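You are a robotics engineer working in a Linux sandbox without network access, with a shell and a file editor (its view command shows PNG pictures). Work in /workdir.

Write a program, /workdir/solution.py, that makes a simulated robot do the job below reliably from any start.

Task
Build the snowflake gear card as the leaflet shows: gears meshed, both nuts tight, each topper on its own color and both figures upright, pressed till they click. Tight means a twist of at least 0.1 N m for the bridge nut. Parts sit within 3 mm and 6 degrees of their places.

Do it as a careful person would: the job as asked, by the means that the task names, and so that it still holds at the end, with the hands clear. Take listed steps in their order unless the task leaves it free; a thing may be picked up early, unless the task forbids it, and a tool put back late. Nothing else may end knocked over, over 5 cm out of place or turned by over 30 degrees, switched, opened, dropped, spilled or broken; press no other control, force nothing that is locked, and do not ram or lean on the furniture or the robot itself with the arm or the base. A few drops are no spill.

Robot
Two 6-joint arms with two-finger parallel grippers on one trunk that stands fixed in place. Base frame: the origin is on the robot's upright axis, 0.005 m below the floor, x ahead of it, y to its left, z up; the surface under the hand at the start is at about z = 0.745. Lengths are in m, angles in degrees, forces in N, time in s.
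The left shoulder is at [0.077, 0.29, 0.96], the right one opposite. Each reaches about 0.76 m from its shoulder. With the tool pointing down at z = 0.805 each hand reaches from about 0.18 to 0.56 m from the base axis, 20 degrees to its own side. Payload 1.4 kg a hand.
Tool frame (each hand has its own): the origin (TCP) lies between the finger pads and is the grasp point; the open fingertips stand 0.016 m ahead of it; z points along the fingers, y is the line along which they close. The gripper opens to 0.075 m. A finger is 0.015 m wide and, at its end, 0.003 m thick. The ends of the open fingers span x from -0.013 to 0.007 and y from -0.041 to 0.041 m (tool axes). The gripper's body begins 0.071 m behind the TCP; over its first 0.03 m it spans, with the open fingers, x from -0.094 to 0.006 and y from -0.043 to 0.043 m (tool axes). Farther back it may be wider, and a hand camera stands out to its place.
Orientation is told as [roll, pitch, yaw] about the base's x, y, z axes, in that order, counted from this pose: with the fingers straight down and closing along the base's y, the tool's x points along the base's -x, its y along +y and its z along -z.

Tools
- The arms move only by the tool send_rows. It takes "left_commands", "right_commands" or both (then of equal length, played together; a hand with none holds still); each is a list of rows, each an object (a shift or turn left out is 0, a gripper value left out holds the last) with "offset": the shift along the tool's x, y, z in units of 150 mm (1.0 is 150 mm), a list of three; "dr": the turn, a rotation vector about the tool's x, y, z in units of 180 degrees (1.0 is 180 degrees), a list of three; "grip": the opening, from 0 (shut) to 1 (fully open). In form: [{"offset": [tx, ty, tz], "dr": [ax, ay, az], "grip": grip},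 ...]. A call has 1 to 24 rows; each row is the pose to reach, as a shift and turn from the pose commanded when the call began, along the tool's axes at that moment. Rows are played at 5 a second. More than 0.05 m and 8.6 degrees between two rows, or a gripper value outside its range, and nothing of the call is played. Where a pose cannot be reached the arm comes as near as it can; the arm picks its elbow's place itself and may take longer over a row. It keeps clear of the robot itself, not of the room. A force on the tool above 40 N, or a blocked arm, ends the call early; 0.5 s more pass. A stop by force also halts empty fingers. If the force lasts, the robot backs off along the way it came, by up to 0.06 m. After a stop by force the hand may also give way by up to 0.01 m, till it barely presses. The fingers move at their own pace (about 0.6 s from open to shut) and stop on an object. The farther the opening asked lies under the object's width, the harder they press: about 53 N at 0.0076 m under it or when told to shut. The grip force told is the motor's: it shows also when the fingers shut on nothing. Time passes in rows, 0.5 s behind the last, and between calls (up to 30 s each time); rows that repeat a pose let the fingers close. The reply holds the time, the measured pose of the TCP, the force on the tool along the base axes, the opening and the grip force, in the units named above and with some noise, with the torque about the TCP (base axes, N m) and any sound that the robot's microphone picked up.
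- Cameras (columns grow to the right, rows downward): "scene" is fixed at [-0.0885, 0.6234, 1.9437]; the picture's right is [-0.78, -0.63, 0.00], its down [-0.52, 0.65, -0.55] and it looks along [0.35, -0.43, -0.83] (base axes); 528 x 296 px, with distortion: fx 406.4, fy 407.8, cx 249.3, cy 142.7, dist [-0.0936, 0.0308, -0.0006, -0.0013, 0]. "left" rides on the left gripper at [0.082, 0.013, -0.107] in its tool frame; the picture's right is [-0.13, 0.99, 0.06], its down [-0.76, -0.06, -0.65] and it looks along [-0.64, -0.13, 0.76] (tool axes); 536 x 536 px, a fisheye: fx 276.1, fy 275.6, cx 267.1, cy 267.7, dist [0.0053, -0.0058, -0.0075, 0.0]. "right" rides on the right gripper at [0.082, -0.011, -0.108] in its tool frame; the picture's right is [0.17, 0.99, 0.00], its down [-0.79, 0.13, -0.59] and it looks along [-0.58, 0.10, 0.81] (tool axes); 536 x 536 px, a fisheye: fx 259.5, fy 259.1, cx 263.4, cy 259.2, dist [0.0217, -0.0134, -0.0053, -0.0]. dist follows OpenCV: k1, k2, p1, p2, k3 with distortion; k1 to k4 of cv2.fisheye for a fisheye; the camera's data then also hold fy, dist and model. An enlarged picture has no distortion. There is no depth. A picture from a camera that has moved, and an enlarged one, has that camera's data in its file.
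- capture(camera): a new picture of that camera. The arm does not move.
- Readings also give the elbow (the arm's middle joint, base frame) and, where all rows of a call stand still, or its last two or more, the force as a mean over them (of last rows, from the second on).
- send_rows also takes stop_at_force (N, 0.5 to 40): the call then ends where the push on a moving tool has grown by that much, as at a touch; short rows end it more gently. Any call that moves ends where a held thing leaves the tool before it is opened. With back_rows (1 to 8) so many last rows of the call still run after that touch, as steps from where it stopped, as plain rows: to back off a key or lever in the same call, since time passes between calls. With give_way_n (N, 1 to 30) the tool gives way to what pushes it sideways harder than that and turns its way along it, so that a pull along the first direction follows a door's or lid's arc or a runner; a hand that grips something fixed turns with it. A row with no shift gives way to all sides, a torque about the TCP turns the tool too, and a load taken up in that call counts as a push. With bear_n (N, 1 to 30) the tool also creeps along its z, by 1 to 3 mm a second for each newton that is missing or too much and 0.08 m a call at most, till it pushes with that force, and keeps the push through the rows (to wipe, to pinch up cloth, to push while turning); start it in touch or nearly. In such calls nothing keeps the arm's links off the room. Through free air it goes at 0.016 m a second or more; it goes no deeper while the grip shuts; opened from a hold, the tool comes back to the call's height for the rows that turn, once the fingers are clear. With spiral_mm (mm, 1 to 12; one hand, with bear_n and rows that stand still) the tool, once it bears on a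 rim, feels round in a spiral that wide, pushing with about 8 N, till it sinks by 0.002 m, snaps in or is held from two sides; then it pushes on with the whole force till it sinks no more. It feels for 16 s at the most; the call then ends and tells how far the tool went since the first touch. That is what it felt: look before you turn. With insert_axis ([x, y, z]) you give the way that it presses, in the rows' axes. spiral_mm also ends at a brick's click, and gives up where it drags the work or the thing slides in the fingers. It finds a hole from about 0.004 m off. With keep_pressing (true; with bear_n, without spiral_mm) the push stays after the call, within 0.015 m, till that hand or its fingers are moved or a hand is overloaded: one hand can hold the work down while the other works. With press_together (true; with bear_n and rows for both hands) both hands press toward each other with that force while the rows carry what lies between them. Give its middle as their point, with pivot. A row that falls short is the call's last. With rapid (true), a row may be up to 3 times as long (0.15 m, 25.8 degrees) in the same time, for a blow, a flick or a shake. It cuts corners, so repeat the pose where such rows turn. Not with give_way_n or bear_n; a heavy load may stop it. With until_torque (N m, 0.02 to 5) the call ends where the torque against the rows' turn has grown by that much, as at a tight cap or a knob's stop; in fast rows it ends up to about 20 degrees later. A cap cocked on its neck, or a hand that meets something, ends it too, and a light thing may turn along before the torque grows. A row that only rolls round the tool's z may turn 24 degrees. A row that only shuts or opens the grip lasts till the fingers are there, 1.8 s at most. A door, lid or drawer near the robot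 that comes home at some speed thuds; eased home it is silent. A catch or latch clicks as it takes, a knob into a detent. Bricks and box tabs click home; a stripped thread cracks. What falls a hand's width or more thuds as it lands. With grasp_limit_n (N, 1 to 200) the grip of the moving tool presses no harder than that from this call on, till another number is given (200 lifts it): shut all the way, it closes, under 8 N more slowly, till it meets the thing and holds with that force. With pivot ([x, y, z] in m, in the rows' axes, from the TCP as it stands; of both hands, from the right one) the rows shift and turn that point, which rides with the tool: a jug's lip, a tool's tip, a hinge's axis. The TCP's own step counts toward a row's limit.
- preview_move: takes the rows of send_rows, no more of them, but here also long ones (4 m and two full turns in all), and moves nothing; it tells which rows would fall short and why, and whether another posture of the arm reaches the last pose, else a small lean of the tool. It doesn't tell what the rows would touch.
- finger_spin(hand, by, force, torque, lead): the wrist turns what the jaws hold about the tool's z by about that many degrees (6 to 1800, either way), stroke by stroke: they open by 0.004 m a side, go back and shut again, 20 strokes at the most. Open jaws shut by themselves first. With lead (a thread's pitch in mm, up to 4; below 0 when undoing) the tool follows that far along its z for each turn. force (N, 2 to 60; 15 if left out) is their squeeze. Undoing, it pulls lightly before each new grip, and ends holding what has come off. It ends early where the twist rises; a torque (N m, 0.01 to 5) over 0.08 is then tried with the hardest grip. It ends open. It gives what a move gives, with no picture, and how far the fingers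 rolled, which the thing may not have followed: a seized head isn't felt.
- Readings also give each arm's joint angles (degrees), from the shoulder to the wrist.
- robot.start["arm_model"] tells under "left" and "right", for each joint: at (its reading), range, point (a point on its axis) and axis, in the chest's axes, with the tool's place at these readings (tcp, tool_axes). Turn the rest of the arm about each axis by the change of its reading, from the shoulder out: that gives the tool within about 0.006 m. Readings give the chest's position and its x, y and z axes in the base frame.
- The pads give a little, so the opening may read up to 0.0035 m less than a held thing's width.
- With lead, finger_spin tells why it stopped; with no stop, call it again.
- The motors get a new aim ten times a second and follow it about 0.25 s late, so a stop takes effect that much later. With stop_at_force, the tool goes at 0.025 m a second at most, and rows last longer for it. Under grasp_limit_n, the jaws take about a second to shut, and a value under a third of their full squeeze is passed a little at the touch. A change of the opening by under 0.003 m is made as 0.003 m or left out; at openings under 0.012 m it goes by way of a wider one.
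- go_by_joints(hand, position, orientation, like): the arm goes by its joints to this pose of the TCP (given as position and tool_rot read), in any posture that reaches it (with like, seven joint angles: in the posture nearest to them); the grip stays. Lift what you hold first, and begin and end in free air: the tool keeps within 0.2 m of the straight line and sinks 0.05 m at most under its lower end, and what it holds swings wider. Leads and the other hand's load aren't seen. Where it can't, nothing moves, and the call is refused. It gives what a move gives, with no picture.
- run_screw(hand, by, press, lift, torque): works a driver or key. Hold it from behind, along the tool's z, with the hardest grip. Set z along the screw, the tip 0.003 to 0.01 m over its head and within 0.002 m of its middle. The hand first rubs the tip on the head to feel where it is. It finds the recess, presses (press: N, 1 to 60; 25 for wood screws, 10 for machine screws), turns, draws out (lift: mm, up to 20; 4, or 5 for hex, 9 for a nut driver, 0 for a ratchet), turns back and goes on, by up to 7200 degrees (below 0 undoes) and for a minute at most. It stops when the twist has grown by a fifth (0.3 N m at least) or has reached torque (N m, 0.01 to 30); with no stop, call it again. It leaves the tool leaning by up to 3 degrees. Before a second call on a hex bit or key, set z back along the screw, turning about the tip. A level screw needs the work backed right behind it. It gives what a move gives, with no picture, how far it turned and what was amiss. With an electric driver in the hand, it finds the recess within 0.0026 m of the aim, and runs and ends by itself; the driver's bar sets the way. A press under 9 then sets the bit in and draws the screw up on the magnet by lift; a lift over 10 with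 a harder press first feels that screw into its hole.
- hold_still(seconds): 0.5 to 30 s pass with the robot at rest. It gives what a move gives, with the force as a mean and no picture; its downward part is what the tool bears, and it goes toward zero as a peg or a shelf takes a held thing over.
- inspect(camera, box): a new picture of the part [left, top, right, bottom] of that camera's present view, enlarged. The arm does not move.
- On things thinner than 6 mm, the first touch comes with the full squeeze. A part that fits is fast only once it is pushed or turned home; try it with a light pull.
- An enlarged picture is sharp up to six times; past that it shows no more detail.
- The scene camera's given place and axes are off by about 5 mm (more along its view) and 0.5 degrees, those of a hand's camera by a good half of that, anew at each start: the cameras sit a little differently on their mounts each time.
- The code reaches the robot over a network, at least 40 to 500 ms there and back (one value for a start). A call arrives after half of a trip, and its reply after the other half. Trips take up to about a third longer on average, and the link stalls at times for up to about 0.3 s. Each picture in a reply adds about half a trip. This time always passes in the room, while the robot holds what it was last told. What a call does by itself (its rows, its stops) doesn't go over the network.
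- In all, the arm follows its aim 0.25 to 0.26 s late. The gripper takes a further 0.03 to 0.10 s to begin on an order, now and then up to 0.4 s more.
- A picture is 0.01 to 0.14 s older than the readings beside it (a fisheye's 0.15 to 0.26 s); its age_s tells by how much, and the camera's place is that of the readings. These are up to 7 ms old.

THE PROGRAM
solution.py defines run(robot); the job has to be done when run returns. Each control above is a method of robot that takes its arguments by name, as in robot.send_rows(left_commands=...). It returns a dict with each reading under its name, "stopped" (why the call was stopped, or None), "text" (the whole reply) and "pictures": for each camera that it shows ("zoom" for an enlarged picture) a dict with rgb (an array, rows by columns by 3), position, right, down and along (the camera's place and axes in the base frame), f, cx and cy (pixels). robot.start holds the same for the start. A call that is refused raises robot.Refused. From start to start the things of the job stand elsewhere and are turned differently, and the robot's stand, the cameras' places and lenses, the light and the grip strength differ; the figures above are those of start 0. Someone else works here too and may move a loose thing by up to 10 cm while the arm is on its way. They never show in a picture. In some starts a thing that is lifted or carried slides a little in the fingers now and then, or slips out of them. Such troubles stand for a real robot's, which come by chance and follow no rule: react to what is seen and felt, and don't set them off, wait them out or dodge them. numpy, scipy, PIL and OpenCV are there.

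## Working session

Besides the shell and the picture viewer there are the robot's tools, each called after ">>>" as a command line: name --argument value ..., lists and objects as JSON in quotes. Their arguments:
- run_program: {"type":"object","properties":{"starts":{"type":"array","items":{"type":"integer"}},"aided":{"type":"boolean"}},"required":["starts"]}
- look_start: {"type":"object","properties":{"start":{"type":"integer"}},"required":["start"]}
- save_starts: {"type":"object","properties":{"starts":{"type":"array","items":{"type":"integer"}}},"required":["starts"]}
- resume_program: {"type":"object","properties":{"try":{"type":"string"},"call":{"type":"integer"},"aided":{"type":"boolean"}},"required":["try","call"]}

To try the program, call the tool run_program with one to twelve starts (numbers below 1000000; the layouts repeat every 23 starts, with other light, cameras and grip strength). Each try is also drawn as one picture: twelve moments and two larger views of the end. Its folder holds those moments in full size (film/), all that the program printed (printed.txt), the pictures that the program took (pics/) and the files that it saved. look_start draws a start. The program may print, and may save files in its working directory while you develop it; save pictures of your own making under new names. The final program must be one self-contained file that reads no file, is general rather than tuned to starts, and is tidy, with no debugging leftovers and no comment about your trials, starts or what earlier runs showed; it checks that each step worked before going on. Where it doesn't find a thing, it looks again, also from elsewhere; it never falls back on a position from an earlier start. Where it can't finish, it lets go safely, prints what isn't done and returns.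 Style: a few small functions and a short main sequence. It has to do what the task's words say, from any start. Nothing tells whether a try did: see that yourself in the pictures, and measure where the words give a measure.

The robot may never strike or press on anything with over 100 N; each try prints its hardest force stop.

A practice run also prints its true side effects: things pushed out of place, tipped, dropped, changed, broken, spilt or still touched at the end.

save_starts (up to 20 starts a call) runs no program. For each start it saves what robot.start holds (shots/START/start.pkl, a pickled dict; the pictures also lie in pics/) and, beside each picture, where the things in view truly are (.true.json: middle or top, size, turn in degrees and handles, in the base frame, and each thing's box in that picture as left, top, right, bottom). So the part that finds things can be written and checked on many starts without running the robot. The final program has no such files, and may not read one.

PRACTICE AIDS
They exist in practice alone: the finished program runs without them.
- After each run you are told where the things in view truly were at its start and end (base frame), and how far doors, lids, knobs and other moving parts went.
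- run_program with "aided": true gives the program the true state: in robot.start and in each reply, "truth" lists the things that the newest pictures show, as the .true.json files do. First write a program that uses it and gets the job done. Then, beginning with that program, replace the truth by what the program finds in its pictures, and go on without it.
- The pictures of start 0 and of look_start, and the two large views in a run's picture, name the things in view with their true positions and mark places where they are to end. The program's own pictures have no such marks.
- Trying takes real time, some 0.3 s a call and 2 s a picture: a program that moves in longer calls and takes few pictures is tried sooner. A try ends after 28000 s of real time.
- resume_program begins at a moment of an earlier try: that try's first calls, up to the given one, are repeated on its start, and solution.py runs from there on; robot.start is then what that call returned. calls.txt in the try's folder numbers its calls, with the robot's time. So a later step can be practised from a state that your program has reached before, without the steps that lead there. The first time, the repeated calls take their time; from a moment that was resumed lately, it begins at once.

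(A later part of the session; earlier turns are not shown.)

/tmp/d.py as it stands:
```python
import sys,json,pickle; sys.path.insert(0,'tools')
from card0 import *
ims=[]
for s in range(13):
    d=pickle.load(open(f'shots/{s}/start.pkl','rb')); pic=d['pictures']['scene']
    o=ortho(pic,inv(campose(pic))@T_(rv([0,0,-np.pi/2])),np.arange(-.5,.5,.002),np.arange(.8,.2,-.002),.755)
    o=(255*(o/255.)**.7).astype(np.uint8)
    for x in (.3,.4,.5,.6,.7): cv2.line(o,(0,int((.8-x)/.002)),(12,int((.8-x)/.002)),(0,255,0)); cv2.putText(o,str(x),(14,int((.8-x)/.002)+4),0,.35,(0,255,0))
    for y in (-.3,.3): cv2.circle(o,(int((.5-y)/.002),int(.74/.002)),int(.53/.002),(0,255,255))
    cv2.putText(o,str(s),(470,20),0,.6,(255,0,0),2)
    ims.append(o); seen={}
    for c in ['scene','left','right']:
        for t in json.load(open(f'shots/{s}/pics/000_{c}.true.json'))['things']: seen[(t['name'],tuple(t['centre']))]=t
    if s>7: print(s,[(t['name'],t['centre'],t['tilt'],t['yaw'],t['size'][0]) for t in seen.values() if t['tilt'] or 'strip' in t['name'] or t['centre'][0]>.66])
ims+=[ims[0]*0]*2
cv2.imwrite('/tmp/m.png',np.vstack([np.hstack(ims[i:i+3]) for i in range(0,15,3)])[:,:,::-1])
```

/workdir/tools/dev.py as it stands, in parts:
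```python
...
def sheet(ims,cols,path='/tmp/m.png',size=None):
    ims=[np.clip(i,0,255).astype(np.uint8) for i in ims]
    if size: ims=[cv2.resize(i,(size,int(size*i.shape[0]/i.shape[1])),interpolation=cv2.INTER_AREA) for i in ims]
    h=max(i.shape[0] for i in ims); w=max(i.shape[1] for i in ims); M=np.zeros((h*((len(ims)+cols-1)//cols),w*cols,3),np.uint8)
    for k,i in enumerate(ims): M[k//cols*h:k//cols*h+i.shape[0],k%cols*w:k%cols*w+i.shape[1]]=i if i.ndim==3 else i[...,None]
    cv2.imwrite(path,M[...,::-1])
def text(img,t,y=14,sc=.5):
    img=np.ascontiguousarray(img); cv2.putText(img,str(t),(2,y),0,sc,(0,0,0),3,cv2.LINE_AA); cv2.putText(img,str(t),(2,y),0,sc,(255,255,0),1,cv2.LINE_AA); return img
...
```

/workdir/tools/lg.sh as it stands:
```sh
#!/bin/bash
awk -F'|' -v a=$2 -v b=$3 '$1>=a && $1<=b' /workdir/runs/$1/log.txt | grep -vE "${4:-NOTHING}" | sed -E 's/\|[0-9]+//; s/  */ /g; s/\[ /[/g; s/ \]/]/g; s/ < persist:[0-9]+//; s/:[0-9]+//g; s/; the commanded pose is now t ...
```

>>> run_program --starts '[500000,500002,500004,500006,500008,500010,500012,500014,500016,500018,500020,500022]'

```text
start 500000: the program ran to its end; ended at 1643 s after 1010 calls; force stops 0; side effects: none; picture: runs/043_start500000/film.png
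truly, at the start (base frame, m): red gear middle [0.441, 0.217, 0.759], turned 9.0 degrees; green gear middle [0.496, 0.302, 0.759], turned -83.0 degrees; yellow gear middle [0.324, 0.017, 0.757], turned -87.0 degrees; blue gear middle [0.591, 0.303, 0.759], turned 26.0 degrees; pink gear middle [0.624, 0.189, 0.759], turned -70.0 degrees; teal gear middle [0.406, 0.319, 0.759], turned -58.0 degrees; steel spacer middle [0.337, 0.309, 0.752], turned -34.0 degrees; steel spacer middle [0.428, -0.272, 0.752], turned -27.0 degrees; white bridge strip middle [0.389, -0.011, 0.757], turned 98.0 degrees; red snowflake topper middle [0.451, -0.039, 0.758], turned -167.0 degrees; green snowflake topper middle [0.681, -0.095, 0.752], turned -160.0 degrees; yellow snowflake topper middle [0.579, -0.219, 0.752], turned 108.0 degrees; blue snowflake topper middle [0.368, -0.246, 0.752], turned -149.0 degrees; pink snowflake topper middle [0.607, -0.297, 0.752], turned 57.0 degrees; teal snowflake topper middle [0.724, -0.289, 0.746], turned -173.0 degrees; bridge nut middle [0.473, -0.319, 0.752], turned -171.0 degrees
truly, at the end (base frame, m): red gear middle [0.576, 0.098, 0.765], turned 14.0 degrees; green gear middle [0.564, 0.061, 0.765], turned -104.0 degrees; blue gear middle [0.572, -0.012, 0.765], turned -3.0 degrees; pink gear middle [0.594, -0.049, 0.765], turned -83.0 degrees; teal gear middle [0.581, -0.085, 0.765], turned -108.0 degrees; steel spacer middle [0.595, -0.127, 0.758], turned -9.0 degrees; white bridge strip middle [0.579, 0.006, 0.767], turned -83.0 degrees; red snowflake topper middle [0.576, 0.098, 0.784], turned -179.0 degrees; green snowflake topper middle [0.564, 0.061, 0.779], turned -173.0 degrees; yellow snowflake topper middle [0.585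, 0.028, 0.779], turned 137.0 degrees; blue snowflake topper middle [0.572, -0.012, 0.779], turned -153.0 degrees; pink snowflake topper middle [0.594, -0.049, 0.779], turned 87.0 degrees; teal snowflake topper middle [0.581, -0.085, 0.779], turned -158.0 degrees; bridge nut middle [0.563, 0.137, 0.775], turned 78.0 degrees; bridge nut middle [0.594, -0.127, 0.775], turned 63.0 degrees; gingerbread figure middle [0.499, 0.085, 0.758], turned -83.0 degrees
The card is built.

start 500002: the program ran to its end; ended at 1449 s after 862 calls; force stops 0; side effects: none; picture: runs/043_start500002/film.png
truly, at the start (base frame, m): red gear middle [0.467, 0.253, 0.752], turned 40.0 degrees; green gear middle [0.332, 0.338, 0.752], turned 102.0 degrees; yellow gear middle [0.569, 0.356, 0.75], turned 130.0 degrees; blue gear middle [0.531, 0.197, 0.752], turned -82.0 degrees; pink gear middle [0.596, 0.04, 0.752], turned 80.0 degrees; teal gear middle [0.333, 0.215, 0.752], turned -17.0 degrees; steel spacer middle [0.383, 0.049, 0.745], turned 95.0 degrees; steel spacer middle [0.303, -0.137, 0.745], turned 153.0 degrees; white bridge strip middle [0.334, -0.109, 0.75], turned -88.0 degrees; red snowflake topper middle [0.35, -0.327, 0.751], turned -7.0 degrees; green snowflake topper middle [0.544, -0.187, 0.745], turned 69.0 degrees; yellow snowflake topper middle [0.642, -0.349, 0.74], turned -139.0 degrees; blue snowflake topper middle [0.548, -0.228, 0.745], turned 36.0 degrees; pink snowflake topper middle [0.406, -0.357, 0.745], turned -100.0 degrees; teal snowflake topper middle [0.711, -0.287, 0.74], turned 146.0 degrees; bridge nut middle [0.293, -0.202, 0.745], turned 67.0 degrees
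truly, at the end (base frame, m): red gear middle [0.517, 0.077, 0.757], turned 43.0 degrees; green gear middle [0.502, 0.044, 0.757], turned -2.0 degrees; yellow gear middle [0.519, 0.011, 0.757], turned 18.0 degrees; blue gear middle [0.505, -0.025, 0.757], turned -108.0 degrees; pink gear middle [0.522, -0.061, 0.757], turned 51.0 degrees; teal gear middle [0.508, -0.094, 0.757], turned -40.0 degrees; steel spacer middle [0.507, 0.114, 0.751], turned 132.0 degrees; steel spacer middle [0.518, -0.133, 0.751], turned 175.0 degrees; white bridge strip middle [0.512, -0.01, 0.759], turned -88.0 degrees; red snowflake topper middle [0.517, 0.077, 0.775], turned 87.0 degrees; green snowflake topper middle [0.502, 0.044, 0.77], turned 127.0 degrees; yellow snowflake topper middle [0.519, 0.011, 0.77], turned -98.0 degrees; blue snowflake topper middle [0.505, -0.025, 0.77], turned 57.0 degrees; pink snowflake topper middle [0.522, -0.061, 0.77], turned -43.0 degrees; teal snowflake topper middle [0.508, -0.093, 0.77], turned 178.0 degrees; bridge nut middle [0.518, -0.133, 0.767], turned -155.0 degrees
The card is built.

start 500004: the program ran to its end; ended at 1769 s after 1047 calls; force stops 0; side effects: none; picture: runs/043_start500004/film.png
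truly, at the start (base frame, m): red gear middle [0.616, 0.434, 0.761], turned 149.0 degrees; green gear middle [0.436, 0.25, 0.763], turned 4.0 degrees; yellow gear middle [0.311, 0.091, 0.763], turned -174.0 degrees; blue gear middle [0.703, 0.369, 0.758], turned 138.0 degrees; pink gear middle [0.514, 0.278, 0.763], turned -72.0 degrees; teal gear middle [0.484, 0.383, 0.763], turned 116.0 degrees; steel spacer middle [0.287, 0.417, 0.751], turned -123.0 degrees; steel spacer middle [0.302, -0.166, 0.757], turned -147.0 degrees; white bridge strip middle [0.402, -0.228, 0.761], turned -3.0 degrees; red snowflake topper middle [0.384, 0.047, 0.762], turned -33.0 degrees; green snowflake topper middle [0.592, -0.085, 0.757], turned 31.0 degrees; yellow snowflake topper middle [0.343, -0.114, 0.757], turned 76.0 degrees; blue snowflake topper middle [0.528, -0.276, 0.757], turned 141.0 degrees; pink snowflake topper middle [0.58, -0.173, 0.757], turned 62.0 degrees; teal snowflake topper middle [0.605, 0.033, 0.757], turned 137.0 degrees; bridge nut middle [0.396, 0.097, 0.757], turned 139.0 degrees
truly, at the end (base frame, m): green gear middle [0.516, 0.12, 0.769], turned -7.0 degrees; yellow gear middle [0.531, 0.084, 0.769], turned -167.0 degrees; blue gear middle [0.512, 0.048, 0.769], turned 87.0 degrees; pink gear middle [0.527, 0.009, 0.769], turned -120.0 degrees; teal gear middle [0.509, -0.023, 0.769], turned 74.0 degrees; steel spacer middle [0.515, -0.065, 0.763], turned 170.0 degrees; white bridge strip middle [0.522, 0.064, 0.771], turned -93.0 degrees; red snowflake topper middle [0.534, 0.152, 0.788], turned 32.0 degrees; green snowflake topper middle [0.516, 0.12, 0.783], turned 67.0 degrees; yellow snowflake topper middle [0.531, 0.084, 0.783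], turned 127.0 degrees; blue snowflake topper middle [0.512, 0.048, 0.783], turned 162.0 degrees; pink snowflake topper middle [0.527, 0.009, 0.783], turned 82.0 degrees; teal snowflake topper middle [0.509, -0.023, 0.783], turned 127.0 degrees; bridge nut middle [0.528, 0.192, 0.779], turned 75.0 degrees; bridge nut middle [0.515, -0.065, 0.779], turned -31.0 degrees; gingerbread figure middle [0.458, 0.153, 0.762], turned -92.0 degrees
The card is built.

start 500006: the program ran to its end; ended at 1700 s after 910 calls; force stops 0; side effects: none; picture: runs/043_start500006/film.png
truly, at the start (base frame, m): red gear middle [0.423, 0.323, 0.754], turned -112.0 degrees; green gear middle [0.483, 0.257, 0.754], turned 46.0 degrees; yellow gear middle [0.484, 0.187, 0.754], turned -104.0 degrees; blue gear middle [0.6, 0.323, 0.754], turned 82.0 degrees; pink gear middle [0.566, 0.181, 0.754], turned -104.0 degrees; teal gear middle [0.471, 0.36, 0.754], turned 4.0 degrees; steel spacer middle [0.39, 0.099, 0.748], turned -83.0 degrees; steel spacer middle [0.445, -0.214, 0.748], turned 114.0 degrees; white bridge strip middle [0.318, 0.179, 0.751], turned 98.0 degrees; red snowflake topper middle [0.348, -0.299, 0.753], turned -12.0 degrees; green snowflake topper middle [0.566, -0.187, 0.748], turned -72.0 degrees; yellow snowflake topper middle [0.492, -0.28, 0.748], turned 157.0 degrees; blue snowflake topper middle [0.578, -0.133, 0.748], turned 167.0 degrees; pink snowflake topper middle [0.434, -0.314, 0.748], turned -142.0 degrees; teal snowflake topper middle [0.572, -0.288, 0.748], turned 56.0 degrees; bridge nut middle [0.349, -0.109, 0.748], turned 83.0 degrees
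truly, at the end (base frame, m): red gear middle [0.515, 0.094, 0.759], turned -126.0 degrees; green gear middle [0.499, 0.065, 0.759], turned 33.0 degrees; yellow gear middle [0.511, 0.032, 0.759], turned -136.0 degrees; blue gear middle [0.494, -0.001, 0.759], turned 43.0 degrees; pink gear middle [0.507, -0.036, 0.759], turned -143.0 degrees; teal gear middle [0.49, -0.067, 0.759], turned -72.0 degrees; steel spacer middle [0.509, 0.131, 0.753], turned -128.0 degrees; white bridge strip middle [0.503, 0.013, 0.761], turned -93.0 degrees; red snowflake topper middle [0.515, 0.094, 0.777], turned -19.0 degrees; green snowflake topper middle [0.498, 0.065, 0.771], turned -19.0 degrees; yellow snowflake topper middle [0.511, 0.032, 0.771], turned -173.0 degrees; blue snowflake topper middle [0.494, -0.001, 0.771], turned -143.0 degrees; pink snowflake topper middle [0.507, -0.036, 0.771], turned -103.0 degrees; teal snowflake topper middle [0.49, -0.066, 0.771], turned 92.0 degrees; bridge nut middle [0.51, 0.131, 0.768], turned 103.0 degrees; bridge nut middle [0.496, -0.105, 0.768], turned -77.0 degrees
The card is built.

start 500008: the program ran to its end; ended at 1094 s after 509 calls; force stops 0; side effects: none; picture: runs/043_start500008/film.png
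truly, at the start (base frame, m): red gear middle [0.444, 0.279, 0.767], turned -111.0 degrees; green gear middle [0.581, 0.319, 0.767], turned 105.0 degrees; yellow gear middle [0.321, 0.36, 0.767], turned 142.0 degrees; blue gear middle [0.452, 0.342, 0.767], turned 165.0 degrees; pink gear middle [0.519, 0.219, 0.767], turned 37.0 degrees; teal gear middle [0.364, 0.26, 0.767], turned -111.0 degrees; steel spacer middle [0.23, 0.223, 0.761], turned -177.0 degrees; steel spacer middle [0.185, -0.221, 0.761], turned -146.0 degrees; white bridge strip middle [0.219, -0.039, 0.767], turned 81.0 degrees; red snowflake topper middle [0.315, -0.03, 0.766], turned -19.0 degrees; green snowflake topper middle [0.348, -0.221, 0.761], turned -4.0 degrees; yellow snowflake topper middle [0.507, -0.201, 0.761], turned 120.0 degrees; blue snowflake topper middle [0.506, -0.248, 0.761], turned 56.0 degrees; pink snowflake topper middle [0.441, -0.275, 0.761], turned 16.0 degrees; teal snowflake topper middle [0.503, -0.082, 0.761], turned -19.0 degrees; bridge nut middle [0.457, -0.332, 0.755], turned 37.0 degrees
truly, at the end (base frame, m): red gear middle [0.459, 0.121, 0.773], turned -130.0 degrees; green gear middle [0.44, 0.092, 0.773], turned 72.0 degrees; yellow gear middle [0.451, 0.057, 0.773], turned 8.0 degrees; blue gear middle [0.432, 0.024, 0.773], turned 123.0 degrees; pink gear middle [0.443, -0.013, 0.773], turned -14.0 degrees; teal gear middle [0.423, -0.042, 0.773], turned -146.0 degrees; steel spacer middle [0.456, 0.159, 0.767], turned -124.0 degrees; steel spacer middle [0.426, -0.082, 0.767], turned 134.0 degrees; white bridge strip middle [0.196, -0.037, 0.757], turned 84.0 degrees; red snowflake topper middle [0.315, -0.03, 0.766], turned -19.0 degrees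; green snowflake topper middle [0.348, -0.221, 0.761], turned -4.0 degrees; yellow snowflake topper middle [0.507, -0.201, 0.761], turned 120.0 degrees; blue snowflake topper middle [0.507, -0.248, 0.761], turned 56.0 degrees; pink snowflake topper middle [0.441, -0.275, 0.761], turned 16.0 degrees; teal snowflake topper middle [0.504, -0.082, 0.761], turned -19.0 degrees; bridge nut middle [0.457, -0.332, 0.755], turned 37.0 degrees
Stopped: the part cannot be taken. Not done: bridge strip, left nut, tightening the left nut, right nut, tightening the right nut, teal topper, pink topper, blue topper, yellow topper, green topper, red topper, gingerbread man, mug.

start 500010: the program ran to its end; ended at 1638 s after 816 calls; force stops 0; side effects: none; picture: runs/043_start500010/film.png
truly, at the start (base frame, m): red gear middle [0.487, 0.348, 0.745], turned 170.0 degrees; green gear middle [0.349, 0.311, 0.751], turned -67.0 degrees; yellow gear middle [0.496, 0.257, 0.751], turned 177.0 degrees; blue gear middle [0.601, 0.273, 0.751], turned 103.0 degrees; pink gear middle [0.266, 0.231, 0.751], turned 120.0 degrees; teal gear middle [0.47, 0.175, 0.751], turned -175.0 degrees; steel spacer middle [0.398, 0.298, 0.744], turned 11.0 degrees; steel spacer middle [0.287, -0.22, 0.744], turned -141.0 degrees; white bridge strip middle [0.331, -0.054, 0.75], turned -85.0 degrees; red snowflake topper middle [0.274, -0.326, 0.75], turned 16.0 degrees; green snowflake topper middle [0.56, -0.34, 0.744], turned -10.0 degrees; yellow snowflake topper middle [0.507, -0.341, 0.744], turned 62.0 degrees; blue snowflake topper middle [0.555, -0.252, 0.744], turned 156.0 degrees; pink snowflake topper middle [0.577, -0.137, 0.744], turned 46.0 degrees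; teal snowflake topper middle [0.371, -0.311, 0.744], turned -145.0 degrees; bridge nut middle [0.385, -0.381, 0.738], turned 121.0 degrees
truly, at the end (base frame, m): red gear middle [0.511, 0.073, 0.757], turned 140.0 degrees; green gear middle [0.494, 0.037, 0.757], turned -47.0 degrees; blue gear middle [0.495, -0.037, 0.757], turned 50.0 degrees; pink gear middle [0.512, -0.076, 0.757], turned 105.0 degrees; teal gear middle [0.496, -0.112, 0.757], turned 149.0 degrees; white bridge strip middle [0.503, -0.021, 0.759], turned -90.0 degrees; red snowflake topper middle [0.511, 0.073, 0.777], turned 130.0 degrees; green snowflake topper middle [0.494, 0.038, 0.771], turned -30.0 degrees; yellow snowflake topper middle [0.512, 0.001, 0.771], turned 95.0 degrees; blue snowflake topper middle [0.495, -0.037, 0.771], turned -174.0 degrees; pink snowflake topper middle [0.512, -0.077, 0.771], turned 75.0 degrees; teal snowflake topper middle [0.496, -0.112, 0.771], turned -180.0 degrees; bridge nut middle [0.505, -0.155, 0.768], turned 137.0 degrees; bridge nut middle [0.502, 0.114, 0.768], turned 13.0 degrees; gingerbread figure middle [0.433, 0.069, 0.75], turned -89.0 degrees; cocoa mug figure middle [0.434, -0.111, 0.75], turned -90.0 degrees
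The card is built.

start 500012: the program ran to its end; ended at 1709 s after 900 calls; force stops 0; side effects: none; picture: runs/043_start500012/film.png
truly, at the start (base frame, m): red gear middle [0.452, 0.228, 0.765], turned -159.0 degrees; green gear middle [0.476, 0.263, 0.765], turned -39.0 degrees; yellow gear middle [0.564, 0.311, 0.759], turned 13.0 degrees; blue gear middle [0.649, 0.207, 0.765], turned 38.0 degrees; pink gear middle [0.643, 0.005, 0.765], turned -147.0 degrees; teal gear middle [0.398, 0.194, 0.765], turned 65.0 degrees; steel spacer middle [0.628, 0.308, 0.753], turned 125.0 degrees; steel spacer middle [0.354, -0.273, 0.759], turned -102.0 degrees; white bridge strip middle [0.384, 0.005, 0.762], turned 83.0 degrees; red snowflake topper middle [0.36, -0.207, 0.764], turned 173.0 degrees; green snowflake topper middle [0.621, -0.146, 0.758], turned -120.0 degrees; yellow snowflake topper middle [0.612, -0.275, 0.758], turned -132.0 degrees; blue snowflake topper middle [0.344, -0.357, 0.758], turned -109.0 degrees; pink snowflake topper middle [0.633, -0.063, 0.758], turned -48.0 degrees; teal snowflake topper middle [0.556, -0.357, 0.758], turned 86.0 degrees; bridge nut middle [0.475, -0.312, 0.759], turned 11.0 degrees
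truly, at the end (base frame, m): red gear middle [0.573, 0.029, 0.771], turned -159.0 degrees; green gear middle [0.554, -0.003, 0.771], turned -55.0 degrees; yellow gear middle [0.567, -0.038, 0.771], turned -16.0 degrees; blue gear middle [0.548, -0.072, 0.771], turned 4.0 degrees; pink gear middle [0.56, -0.11, 0.771], turned -178.0 degrees; teal gear middle [0.542, -0.14, 0.771], turned 24.0 degrees; steel spacer middle [0.569, 0.067, 0.764], turned 99.0 degrees; steel spacer middle [0.546, -0.181, 0.764], turned -159.0 degrees; white bridge strip middle [0.558, -0.056, 0.772], turned -95.0 degrees; red snowflake topper middle [0.573, 0.029, 0.789], turned -116.0 degrees; green snowflake topper middle [0.554, -0.003, 0.783], turned -80.0 degrees; yellow snowflake topper middle [0.567, -0.038, 0.783], turned -90.0 degrees; blue snowflake topper middle [0.548, -0.072, 0.783], turned -20.0 degrees; pink snowflake topper middle [0.561, -0.11, 0.783], turned -50.0 degrees; teal snowflake topper middle [0.542, -0.14, 0.783], turned 109.0 degrees; bridge nut middle [0.546, -0.181, 0.78], turned -34.0 degrees
The card is built.

start 500014: the program ran to its end; ended at 1482 s after 923 calls; force stops 0; side effects: none; picture: runs/043_start500014/film.png
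truly, at the start (base frame, m): red gear middle [0.619, 0.291, 0.752], turned 162.0 degrees; green gear middle [0.609, 0.063, 0.752], turned 6.0 degrees; yellow gear middle [0.341, 0.208, 0.752], turned 161.0 degrees; blue gear middle [0.475, 0.125, 0.752], turned 174.0 degrees; pink gear middle [0.588, 0.225, 0.752], turned -77.0 degrees; teal gear middle [0.343, 0.1, 0.752], turned -33.0 degrees; steel spacer middle [0.274, -0.037, 0.74], turned 106.0 degrees; steel spacer middle [0.475, -0.406, 0.746], turned -119.0 degrees; white bridge strip middle [0.322, -0.324, 0.748], turned -100.0 degrees; red snowflake topper middle [0.331, -0.052, 0.751], turned 152.0 degrees; green snowflake topper middle [0.497, -0.319, 0.746], turned 49.0 degrees; yellow snowflake topper middle [0.635, -0.385, 0.74], turned -6.0 degrees; blue snowflake topper middle [0.418, -0.389, 0.746], turned 7.0 degrees; pink snowflake topper middle [0.542, -0.308, 0.746], turned 130.0 degrees; teal snowflake topper middle [0.593, -0.288, 0.746], turned 2.0 degrees; bridge nut middle [0.402, 0.026, 0.746], turned 137.0 degrees
truly, at the end (base frame, m): red gear middle [0.535, 0.024, 0.758], turned 136.0 degrees; green gear middle [0.517, -0.008, 0.758], turned -8.0 degrees; blue gear middle [0.514, -0.078, 0.758], turned 147.0 degrees; pink gear middle [0.528, -0.116, 0.758], turned -120.0 degrees; teal gear middle [0.51, -0.148, 0.758], turned -46.0 degrees; white bridge strip middle [0.522, -0.062, 0.76], turned -93.0 degrees; red snowflake topper middle [0.535, 0.024, 0.777], turned 122.0 degrees; green snowflake topper middle [0.517, -0.008, 0.771], turned 117.0 degrees; yellow snowflake topper middle [0.532, -0.043, 0.771], turned 32.0 degrees; blue snowflake topper middle [0.514, -0.078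, 0.771], turned 47.0 degrees; pink snowflake topper middle [0.528, -0.116, 0.771], turned 147.0 degrees; teal snowflake topper middle [0.51, -0.148, 0.771], turned 17.0 degrees; bridge nut middle [0.529, 0.064, 0.768], turned -37.0 degrees; bridge nut middle [0.516, -0.189, 0.768], turned 112.0 degrees; gingerbread figure middle [0.461, 0.025, 0.752], turned -92.0 degrees; cocoa mug figure middle [0.452, -0.144, 0.752], turned -93.0 degrees
The card is built.

start 500016: the program ran to its end; ended at 1559 s after 983 calls; force stops 0; side effects: none; picture: runs/043_start500016/film.png
truly, at the start (base frame, m): red gear middle [0.331, -0.012, 0.75], turned -49.0 degrees; green gear middle [0.507, 0.154, 0.75], turned 128.0 degrees; yellow gear middle [0.551, 0.276, 0.75], turned 59.0 degrees; blue gear middle [0.647, 0.261, 0.75], turned 74.0 degrees; pink gear middle [0.642, -0.014, 0.75], turned -39.0 degrees; teal gear middle [0.346, 0.215, 0.75], turned -78.0 degrees; steel spacer middle [0.441, -0.126, 0.744], turned -104.0 degrees; steel spacer middle [0.339, -0.268, 0.744], turned 160.0 degrees; white bridge strip middle [0.395, -0.067, 0.749], turned 85.0 degrees; red snowflake topper middle [0.335, 0.04, 0.749], turned 114.0 degrees; green snowflake topper middle [0.629, -0.082, 0.744], turned 140.0 degrees; yellow snowflake topper middle [0.643, -0.19, 0.744], turned -107.0 degrees; blue snowflake topper middle [0.54, -0.232, 0.744], turned -93.0 degrees; pink snowflake topper middle [0.625, -0.345, 0.744], turned 145.0 degrees; teal snowflake topper middle [0.612, -0.285, 0.744], turned -74.0 degrees; bridge nut middle [0.442, -0.253, 0.744], turned -18.0 degrees
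truly, at the end (base frame, m): red gear middle [0.574, 0.015, 0.756], turned -30.0 degrees; green gear middle [0.556, -0.016, 0.756], turned 119.0 degrees; yellow gear middle [0.569, -0.051, 0.756], turned 6.0 degrees; blue gear middle [0.549, -0.085, 0.756], turned 47.0 degrees; pink gear middle [0.562, -0.122, 0.756], turned 15.0 degrees; teal gear middle [0.544, -0.154, 0.756], turned -119.0 degrees; steel spacer middle [0.548, -0.194, 0.75], turned 106.0 degrees; white bridge strip middle [0.559, -0.069, 0.758], turned -95.0 degrees; red snowflake topper middle [0.574, 0.015, 0.774], turned 80.0 degrees; green snowflake topper middle [0.556, -0.016, 0.769], turned -175.0 degrees; yellow snowflake topper middle [0.569, -0.051, 0.769], turned -95.0 degrees; blue snowflake topper middle [0.549, -0.085, 0.769], turned -145.0 degrees; pink snowflake topper middle [0.562, -0.122, 0.769], turned 170.0 degrees; teal snowflake topper middle [0.544, -0.154, 0.769], turned -55.0 degrees; bridge nut middle [0.57, 0.054, 0.766], turned 45.0 degrees; bridge nut middle [0.548, -0.194, 0.766], turned 125.0 degrees
The card is built.

start 500018: the program ran to its end; ended at 1392 s after 851 calls; force stops 0; side effects: none; picture: runs/043_start500018/film.png
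truly, at the start (base frame, m): red gear middle [0.541, 0.402, 0.756], turned 175.0 degrees; green gear middle [0.524, 0.262, 0.762], turned 87.0 degrees; yellow gear middle [0.619, 0.133, 0.762], turned -159.0 degrees; blue gear middle [0.477, 0.199, 0.762], turned 116.0 degrees; pink gear middle [0.324, 0.22, 0.762], turned 6.0 degrees; teal gear middle [0.319, 0.297, 0.762], turned 38.0 degrees; steel spacer middle [0.304, 0.163, 0.755], turned -37.0 degrees; steel spacer middle [0.431, -0.294, 0.755], turned -179.0 degrees; white bridge strip middle [0.363, -0.001, 0.761], turned 96.0 degrees; red snowflake topper middle [0.375, -0.371, 0.755], turned -33.0 degrees; green snowflake topper middle [0.583, -0.313, 0.755], turned 91.0 degrees; yellow snowflake topper middle [0.584, -0.225, 0.755], turned 172.0 degrees; blue snowflake topper middle [0.498, -0.286, 0.755], turned -174.0 degrees; pink snowflake topper middle [0.624, -0.268, 0.755], turned -126.0 degrees; teal snowflake topper middle [0.611, 0.021, 0.755], turned -97.0 degrees; bridge nut middle [0.418, -0.178, 0.755], turned -176.0 degrees
truly, at the end (base frame, m): green gear middle [0.523, 0.055, 0.768], turned 59.0 degrees; yellow gear middle [0.539, 0.021, 0.768], turned 167.0 degrees; blue gear middle [0.525, -0.015, 0.768], turned 94.0 degrees; teal gear middle [0.527, -0.085, 0.768], turned 61.0 degrees; white bridge strip middle [0.532, 0.0, 0.769], turned -88.0 degrees; red snowflake topper middle [0.537, 0.088, 0.786], turned 57.0 degrees; green snowflake topper middle [0.523, 0.054, 0.781], turned 152.0 degrees; yellow snowflake topper middle [0.539, 0.021, 0.781], turned -158.0 degrees; blue snowflake topper middle [0.525, -0.015, 0.781], turned -151.0 degrees; pink snowflake topper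 middle [0.542, -0.052, 0.781], turned -110.0 degrees; teal snowflake topper middle [0.527, -0.085, 0.781], turned -113.0 degrees; bridge nut middle [0.528, 0.126, 0.777], turned -26.0 degrees; bridge nut middle [0.536, -0.125, 0.777], turned -161.0 degrees; gingerbread figure middle [0.464, 0.082, 0.761], turned -88.0 degrees; cocoa mug figure middle [0.47, -0.086, 0.761], turned -88.0 degrees
The card is built.

start 500020: the program ran to its end; ended at 1921 s after 917 calls; force stops 0; side effects: none; picture: runs/043_start500020/film.png
truly, at the start (base frame, m): red gear middle [0.393, 0.148, 0.764], turned 86.0 degrees; green gear middle [0.304, 0.402, 0.764], turned 102.0 degrees; yellow gear middle [0.456, 0.251, 0.764], turned 113.0 degrees; blue gear middle [0.593, 0.381, 0.764], turned 57.0 degrees; pink gear middle [0.535, 0.237, 0.764], turned 17.0 degrees; teal gear middle [0.435, 0.361, 0.764], turned -36.0 degrees; steel spacer middle [0.416, 0.417, 0.751], turned -76.0 degrees; steel spacer middle [0.462, -0.218, 0.757], turned -163.0 degrees; white bridge strip middle [0.342, -0.079, 0.761], turned -84.0 degrees; red snowflake topper middle [0.424, -0.196, 0.763], turned -26.0 degrees; green snowflake topper middle [0.6, 0.055, 0.757], turned -173.0 degrees; yellow snowflake topper middle [0.362, 0.095, 0.757], turned -108.0 degrees; blue snowflake topper middle [0.535, -0.215, 0.757], turned 169.0 degrees; pink snowflake topper middle [0.588, -0.033, 0.757], turned 84.0 degrees; teal snowflake topper middle [0.601, -0.239, 0.757], turned -85.0 degrees; bridge nut middle [0.416, -0.253, 0.757], turned -5.0 degrees
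truly, at the end (base frame, m): red gear middle [0.527, 0.142, 0.77], turned 92.0 degrees; green gear middle [0.508, 0.108, 0.77], turned 17.0 degrees; yellow gear middle [0.523, 0.07, 0.77], turned 66.0 degrees; blue gear middle [0.503, 0.034, 0.77], turned 9.0 degrees; pink gear middle [0.518, -0.006, 0.77], turned -14.0 degrees; teal gear middle [0.499, -0.041, 0.77], turned -90.0 degrees; steel spacer middle [0.521, 0.184, 0.763], turned -163.0 degrees; steel spacer middle [0.505, -0.084, 0.763], turned -144.0 degrees; white bridge strip middle [0.513, 0.049, 0.772], turned -94.0 degrees; red snowflake topper middle [0.527, 0.142, 0.79], turned -33.0 degrees; green snowflake topper middle [0.508, 0.108, 0.784], turned -178.0 degrees; yellow snowflake topper middle [0.523, 0.07, 0.784], turned -74.0 degrees; blue snowflake topper middle [0.503, 0.034, 0.784], turned -173.0 degrees; pink snowflake topper middle [0.518, -0.006, 0.784], turned 92.0 degrees; teal snowflake topper middle [0.499, -0.04, 0.784], turned -28.0 degrees; bridge nut middle [0.521, 0.184, 0.78], turned -13.0 degrees
The card is built.

start 500022: the program ran to its end; ended at 1816 s after 940 calls; force stops 0; side effects: none; picture: runs/043_start500022/film.png
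truly, at the start (base frame, m): red gear middle [0.451, 0.15, 0.765], turned 33.0 degrees; green gear middle [0.508, 0.347, 0.763], turned -106.0 degrees; yellow gear middle [0.417, 0.29, 0.765], turned 10.0 degrees; blue gear middle [0.516, 0.213, 0.765], turned 125.0 degrees; pink gear middle [0.601, 0.3, 0.765], turned 154.0 degrees; teal gear middle [0.315, 0.268, 0.765], turned -15.0 degrees; steel spacer middle [0.367, 0.053, 0.759], turned -89.0 degrees; steel spacer middle [0.534, -0.296, 0.759], turned -133.0 degrees; white bridge strip middle [0.4, -0.203, 0.762], turned -89.0 degrees; red snowflake topper middle [0.556, -0.185, 0.764], turned 156.0 degrees; green snowflake topper middle [0.635, 0.022, 0.759], turned -118.0 degrees; yellow snowflake topper middle [0.647, -0.249, 0.759], turned -79.0 degrees; blue snowflake topper middle [0.699, -0.308, 0.753], turned 167.0 degrees; pink snowflake topper middle [0.372, -0.366, 0.759], turned 170.0 degrees; teal snowflake topper middle [0.637, -0.297, 0.759], turned -137.0 degrees; bridge nut middle [0.562, -0.336, 0.759], turned -58.0 degrees
truly, at the end (base frame, m): red gear middle [0.57, 0.055, 0.77], turned 38.0 degrees; green gear middle [0.556, 0.023, 0.77], turned 149.0 degrees; yellow gear middle [0.572, -0.008, 0.77], turned -18.0 degrees; blue gear middle [0.559, -0.042, 0.77], turned 96.0 degrees; pink gear middle [0.576, -0.075, 0.77], turned 104.0 degrees; teal gear middle [0.562, -0.107, 0.77], turned -62.0 degrees; steel spacer middle [0.56, 0.09, 0.765], turned -44.0 degrees; white bridge strip middle [0.566, -0.026, 0.772], turned -87.0 degrees; red snowflake topper middle [0.57, 0.054, 0.788], turned -177.0 degrees; green snowflake topper middle [0.556, 0.023, 0.783], turned -132.0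 degrees; yellow snowflake topper middle [0.572, -0.008, 0.783], turned -62.0 degrees; blue snowflake topper middle [0.559, -0.042, 0.783], turned -177.0 degrees; pink snowflake topper middle [0.576, -0.076, 0.783], turned -113.0 degrees; teal snowflake topper middle [0.562, -0.107, 0.783], turned -122.0 degrees; bridge nut middle [0.56, 0.09, 0.779], turned 71.0 degrees; bridge nut middle [0.571, -0.144, 0.779], turned 80.0 degrees
The card is built.
```

```bash
cd /workdir; cp -r src /tmp/src_bak11; for r in runs/043*; do [ $r != runs/043_start500008 ] && rm -rf $r/pics; done; sed -n '1,3p' runs/043_start500008/calls.txt | cut -c1-200; grep -hiE "stop|left the|refus" runs/043*/calls.txt | grep -v "torque grew" | wc -l; grep -iE "stop|left the|refus" runs/043*/calls.txt | grep -v "torque grew" | cut -c1-200 | head -20; ls runs/043_start500008/pics | wc -l; ls runs/043_start500008/pics | tail -3; awk '$1>=300 && $1<=400' runs/043_start500008/calls.txt | cut -c1-40 | tr '\n' ';' | sed 's/  */ /g'
```

```text
1 1.4 s go_by_joints
2 2.3 s go_by_joints
3 7.3 s send_rows
0
358
546_right.png
556_left.json
556_left.png
300 509.9 s send_rows;301 509.9 s capture;302 510.0 s inspect;303 515.1 s send_rows;304 520.3 s send_rows;305 521.7 s send_rows;306 521.7 s capture;307 521.9 s inspect;308 526.1 s send_rows;309 527.1 s send_rows;310 527.1 s inspect;311 527.3 s capture;312 529.4 s send_rows;313 534.8 s send_rows;314 537.1 s send_rows;315 537.2 s capture;316 572.2 s send_rows;317 573.1 s send_rows;318 577.5 s send_rows;319 577.6 s inspect;320 597.7 s send_rows;321 597.7 s inspect;322 599.2 s send_rows;323 601.8 s send_rows;324 601.8 s inspect;325 603.7 s send_rows;326 603.8 s inspect;327 605.4 s send_rows;328 607.1 s send_rows;329 607.2 s inspect;330 612.7 s send_rows;331 614.3 s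 send_rows;332 614.3 s inspect;333 617.6 s send_rows;334 618.6 s send_rows;335 618.6 s inspect;336 620.9 s send_rows;337 624.4 s send_rows;338 629.8 s send_rows;339 630.7 s send_rows;340 630.8 s capture;341 666.2 s send_rows;342 667.1 s send_rows;343 672.6 s send_rows;344 675.1 s send_rows;345 675.2 s capture;346 678.0 s send_rows;347 680.6 s send_rows;348 680.6 s capture;349 683.5 s send_rows;350 683.6 s capture;351 686.1 s send_rows;352 687.0 s send_rows;353 689.0 s send_rows;354 689.8 s send_rows;355 691.0 s send_rows;356 696.4 s send_rows;357 699.0 s send_rows;358 700.2 s send_rows;359 705.2 s send_rows;360 705.2 s capture;361 710.4 s send_rows;362 715.8 s send_rows;363 716.7 s send_rows;364 716.8 s capture;365 719.9 s send_rows;366 721.0 s send_rows;367 721.8 s send_rows;368 723.0 s send_rows;369 724.2 s send_rows;370 729.6 s send_rows;371 730.6 s send_rows;372 735.6 s send_rows;373 735.6 s capture;374 740.9 s send_rows;375 746.5 s send_rows;376 751.6 s send_rows;377 751.7 s capture;378 755.4 s send_rows;379 756.5 s send_rows;380 757.3 s send_rows;381 759.5 s send_rows;382 760.7 s send_rows;383 766.1 s send_rows;384 771.3 s send_rows;385 776.3 s send_rows;386 776.3 s capture;387 781.6 s send_rows;388 787.1 s send_rows;389 788.0 s send_rows;390 788.1 s capture;391 791.1 s send_rows;392 792.3 s send_rows;393 793.1 s send_rows;394 794.3 s send_rows;395 795.5 s send_rows;396 800.9 s send_rows;397 801.9 s send_rows;398 806.9 s send_rows;399 806.9 s capture;400 812.0 s send_rows;
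```

View /workdir/runs/043_start500008/film.png

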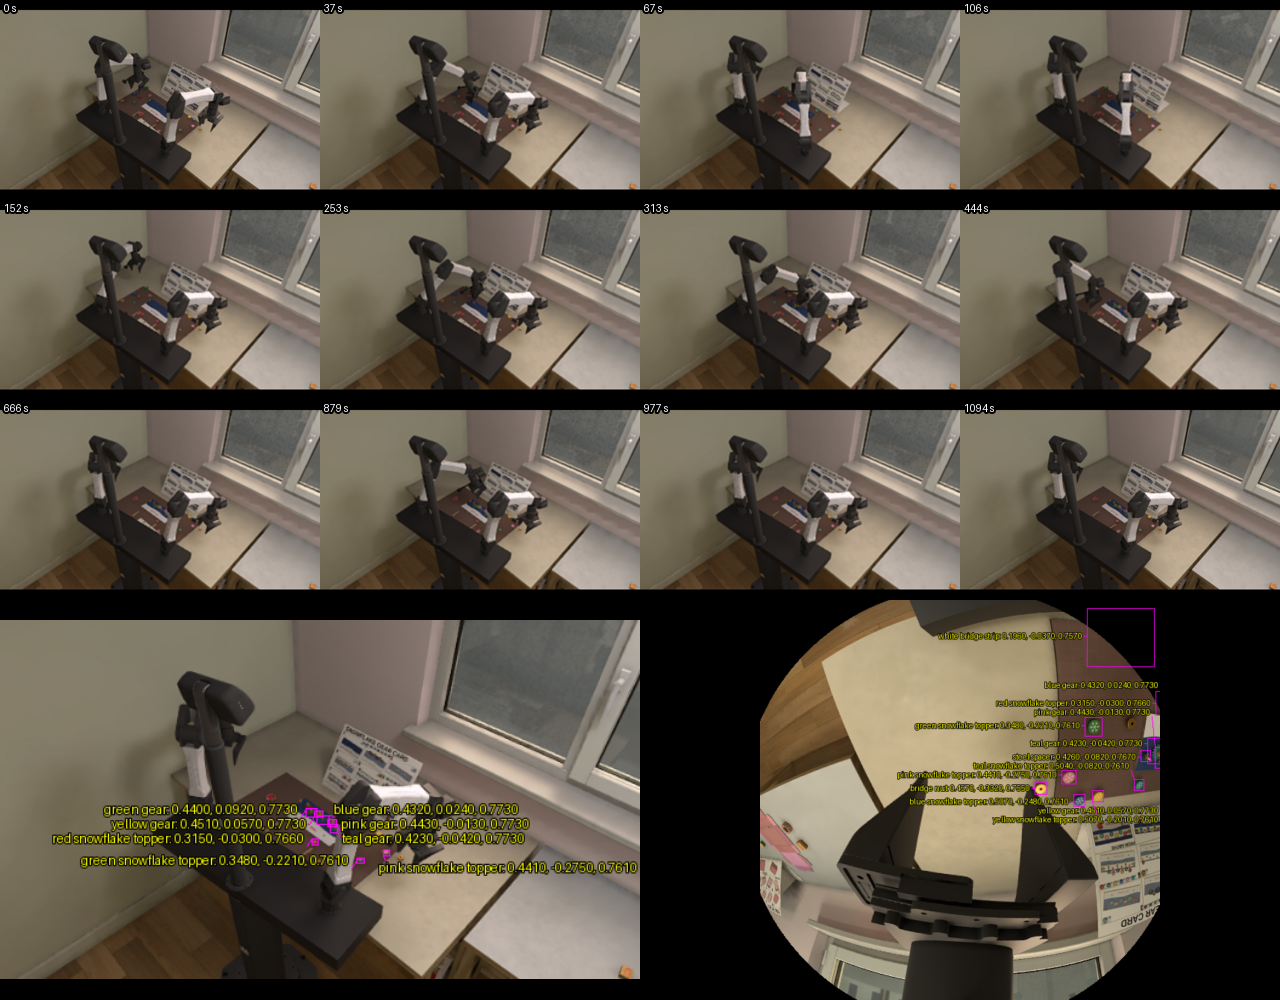

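```bash
cd /workdir && python - <<'E'
import sys; sys.path.insert(0,'tools')
from dev import *
d='runs/043_start500008'; calls=[int(l.split()[0]) for l in open(d+'/calls.txt') if l.split()[-1] in('capture','inspect')]
fs=sorted(f for f in glob.glob(d+'/pics/*.png') if '/000_' not in f); print(len(calls),len(fs))
ims=[text(cv2.imread(f)[::-1,::-1,::-1],f'{n} {f[-9:-4]}',24,.8) for n,f in zip(calls,fs) if n in(315,340,345,348,350,364,377,390)]
sheet(ims,4,size=380)
E
tools/lg.sh 041_start126 338 400 "TEXT heard|card 0.9|card 1.0| at |seen" | cut -c1-115 | head -32
```

```text
176 176
338 === STEP 8 bridge strip cpu 66
340 track 0.91 8 [1.44 2.19 0.21] [0.13 -0.43 -0.07] tilt 0.3
340 WAY strip inf 64.4
340 PICK strip None 52.5 right lean -20 roll 0 [219.63 -36.83 766.47]
342 track 0.87 8 [-1.25 -0.51 1.89] [0.31 0.07 0.01] tilt 0.1
343 TEXT right hand out of reach, approached as far as the arm can: row 1 (row 1: the arm would meet the robot's bo
345 TROUBLE 0 play < follow < glide < straddle < take < relay < clear_the_way < fit_part out of reach
358 track 0.91 8 [1.21 0.79 -1.97] [-0.56 -0.15 -0.] tilt 0.6
358 WAY strip inf 84.8
362 track 0.98 6 [-0.57 0.26 0.86] [0.63 -0.29 0.05] tilt 0.1
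362 PICK mug None 1.7 left lean 10 roll 0 [299.33 126.81 756.44]
364 track 0.99 6 [0.27 -1.37 0.88] [-0.03 0.3 0.01] tilt 0.3
366 lower 15 [-0.51 0.54 -1.11] bias [0. 0. 0.]
367 track 0.99 6 [0.46 0.16 0.13] [-0.01 -0.1 0.02] tilt 0.2
368 gripped 34.8 of 36.4 [-0.62 0.04 -1.21]
370 track 0.98 6 [-0.19 -0.02 -0.46] [-0.03 0.06 -0.25] tilt 0.6
370 carry 0.5
372 track 0.83 8 [-0.14 0.1 0.5] [0.02 0.03 0.01] tilt 0.2
373 lower 25 [-0.2 -0.16 0.3] bias [-0. -0. -2.]
375 track 0.98 6 [0.14 -0.39 0.58] [-0.18 0.09 -0.09] tilt 0.1
381 track 0.90 8 [-0.61 -0.11 0.09] [0.54 -0.01 0.02] tilt 0.0
381 WAY strip inf 84.5
381 PICK strip None 72.5 left lean 30 roll -8 [218.97 -36.67 766.47]
386 track 0.81 10 [1.2 -3.6 0.93] [-0.14 0.75 -0.05] tilt 0.7
388 lower 17 [-1.03 0.26 -0.76] bias [0. 0. 0.]
389 track 0.79 10 [0.37 0.07 0.12] [-0.05 0.07 -0.02] tilt 0.8
390 gripped 39.2 of 40.2 [-1.98 0.42 -1.9]
392 track 0.70 7 [-0.69 -0.36 0.22] [-7.85 0.15 0.39] tilt 1.1
392 carry 3.2
395 track 0.78 7 [-0.21 -0.37 -0.03] [-0.23 0.03 -0.03] tilt 0.3
396 lower 25 [-0.11 0.98 0.03] bias [-0. -0. -2.]
398 track 0.80 9 [-0.03 -0.13 0.31] [0.06 -0.08 0.25] tilt 0.5
```

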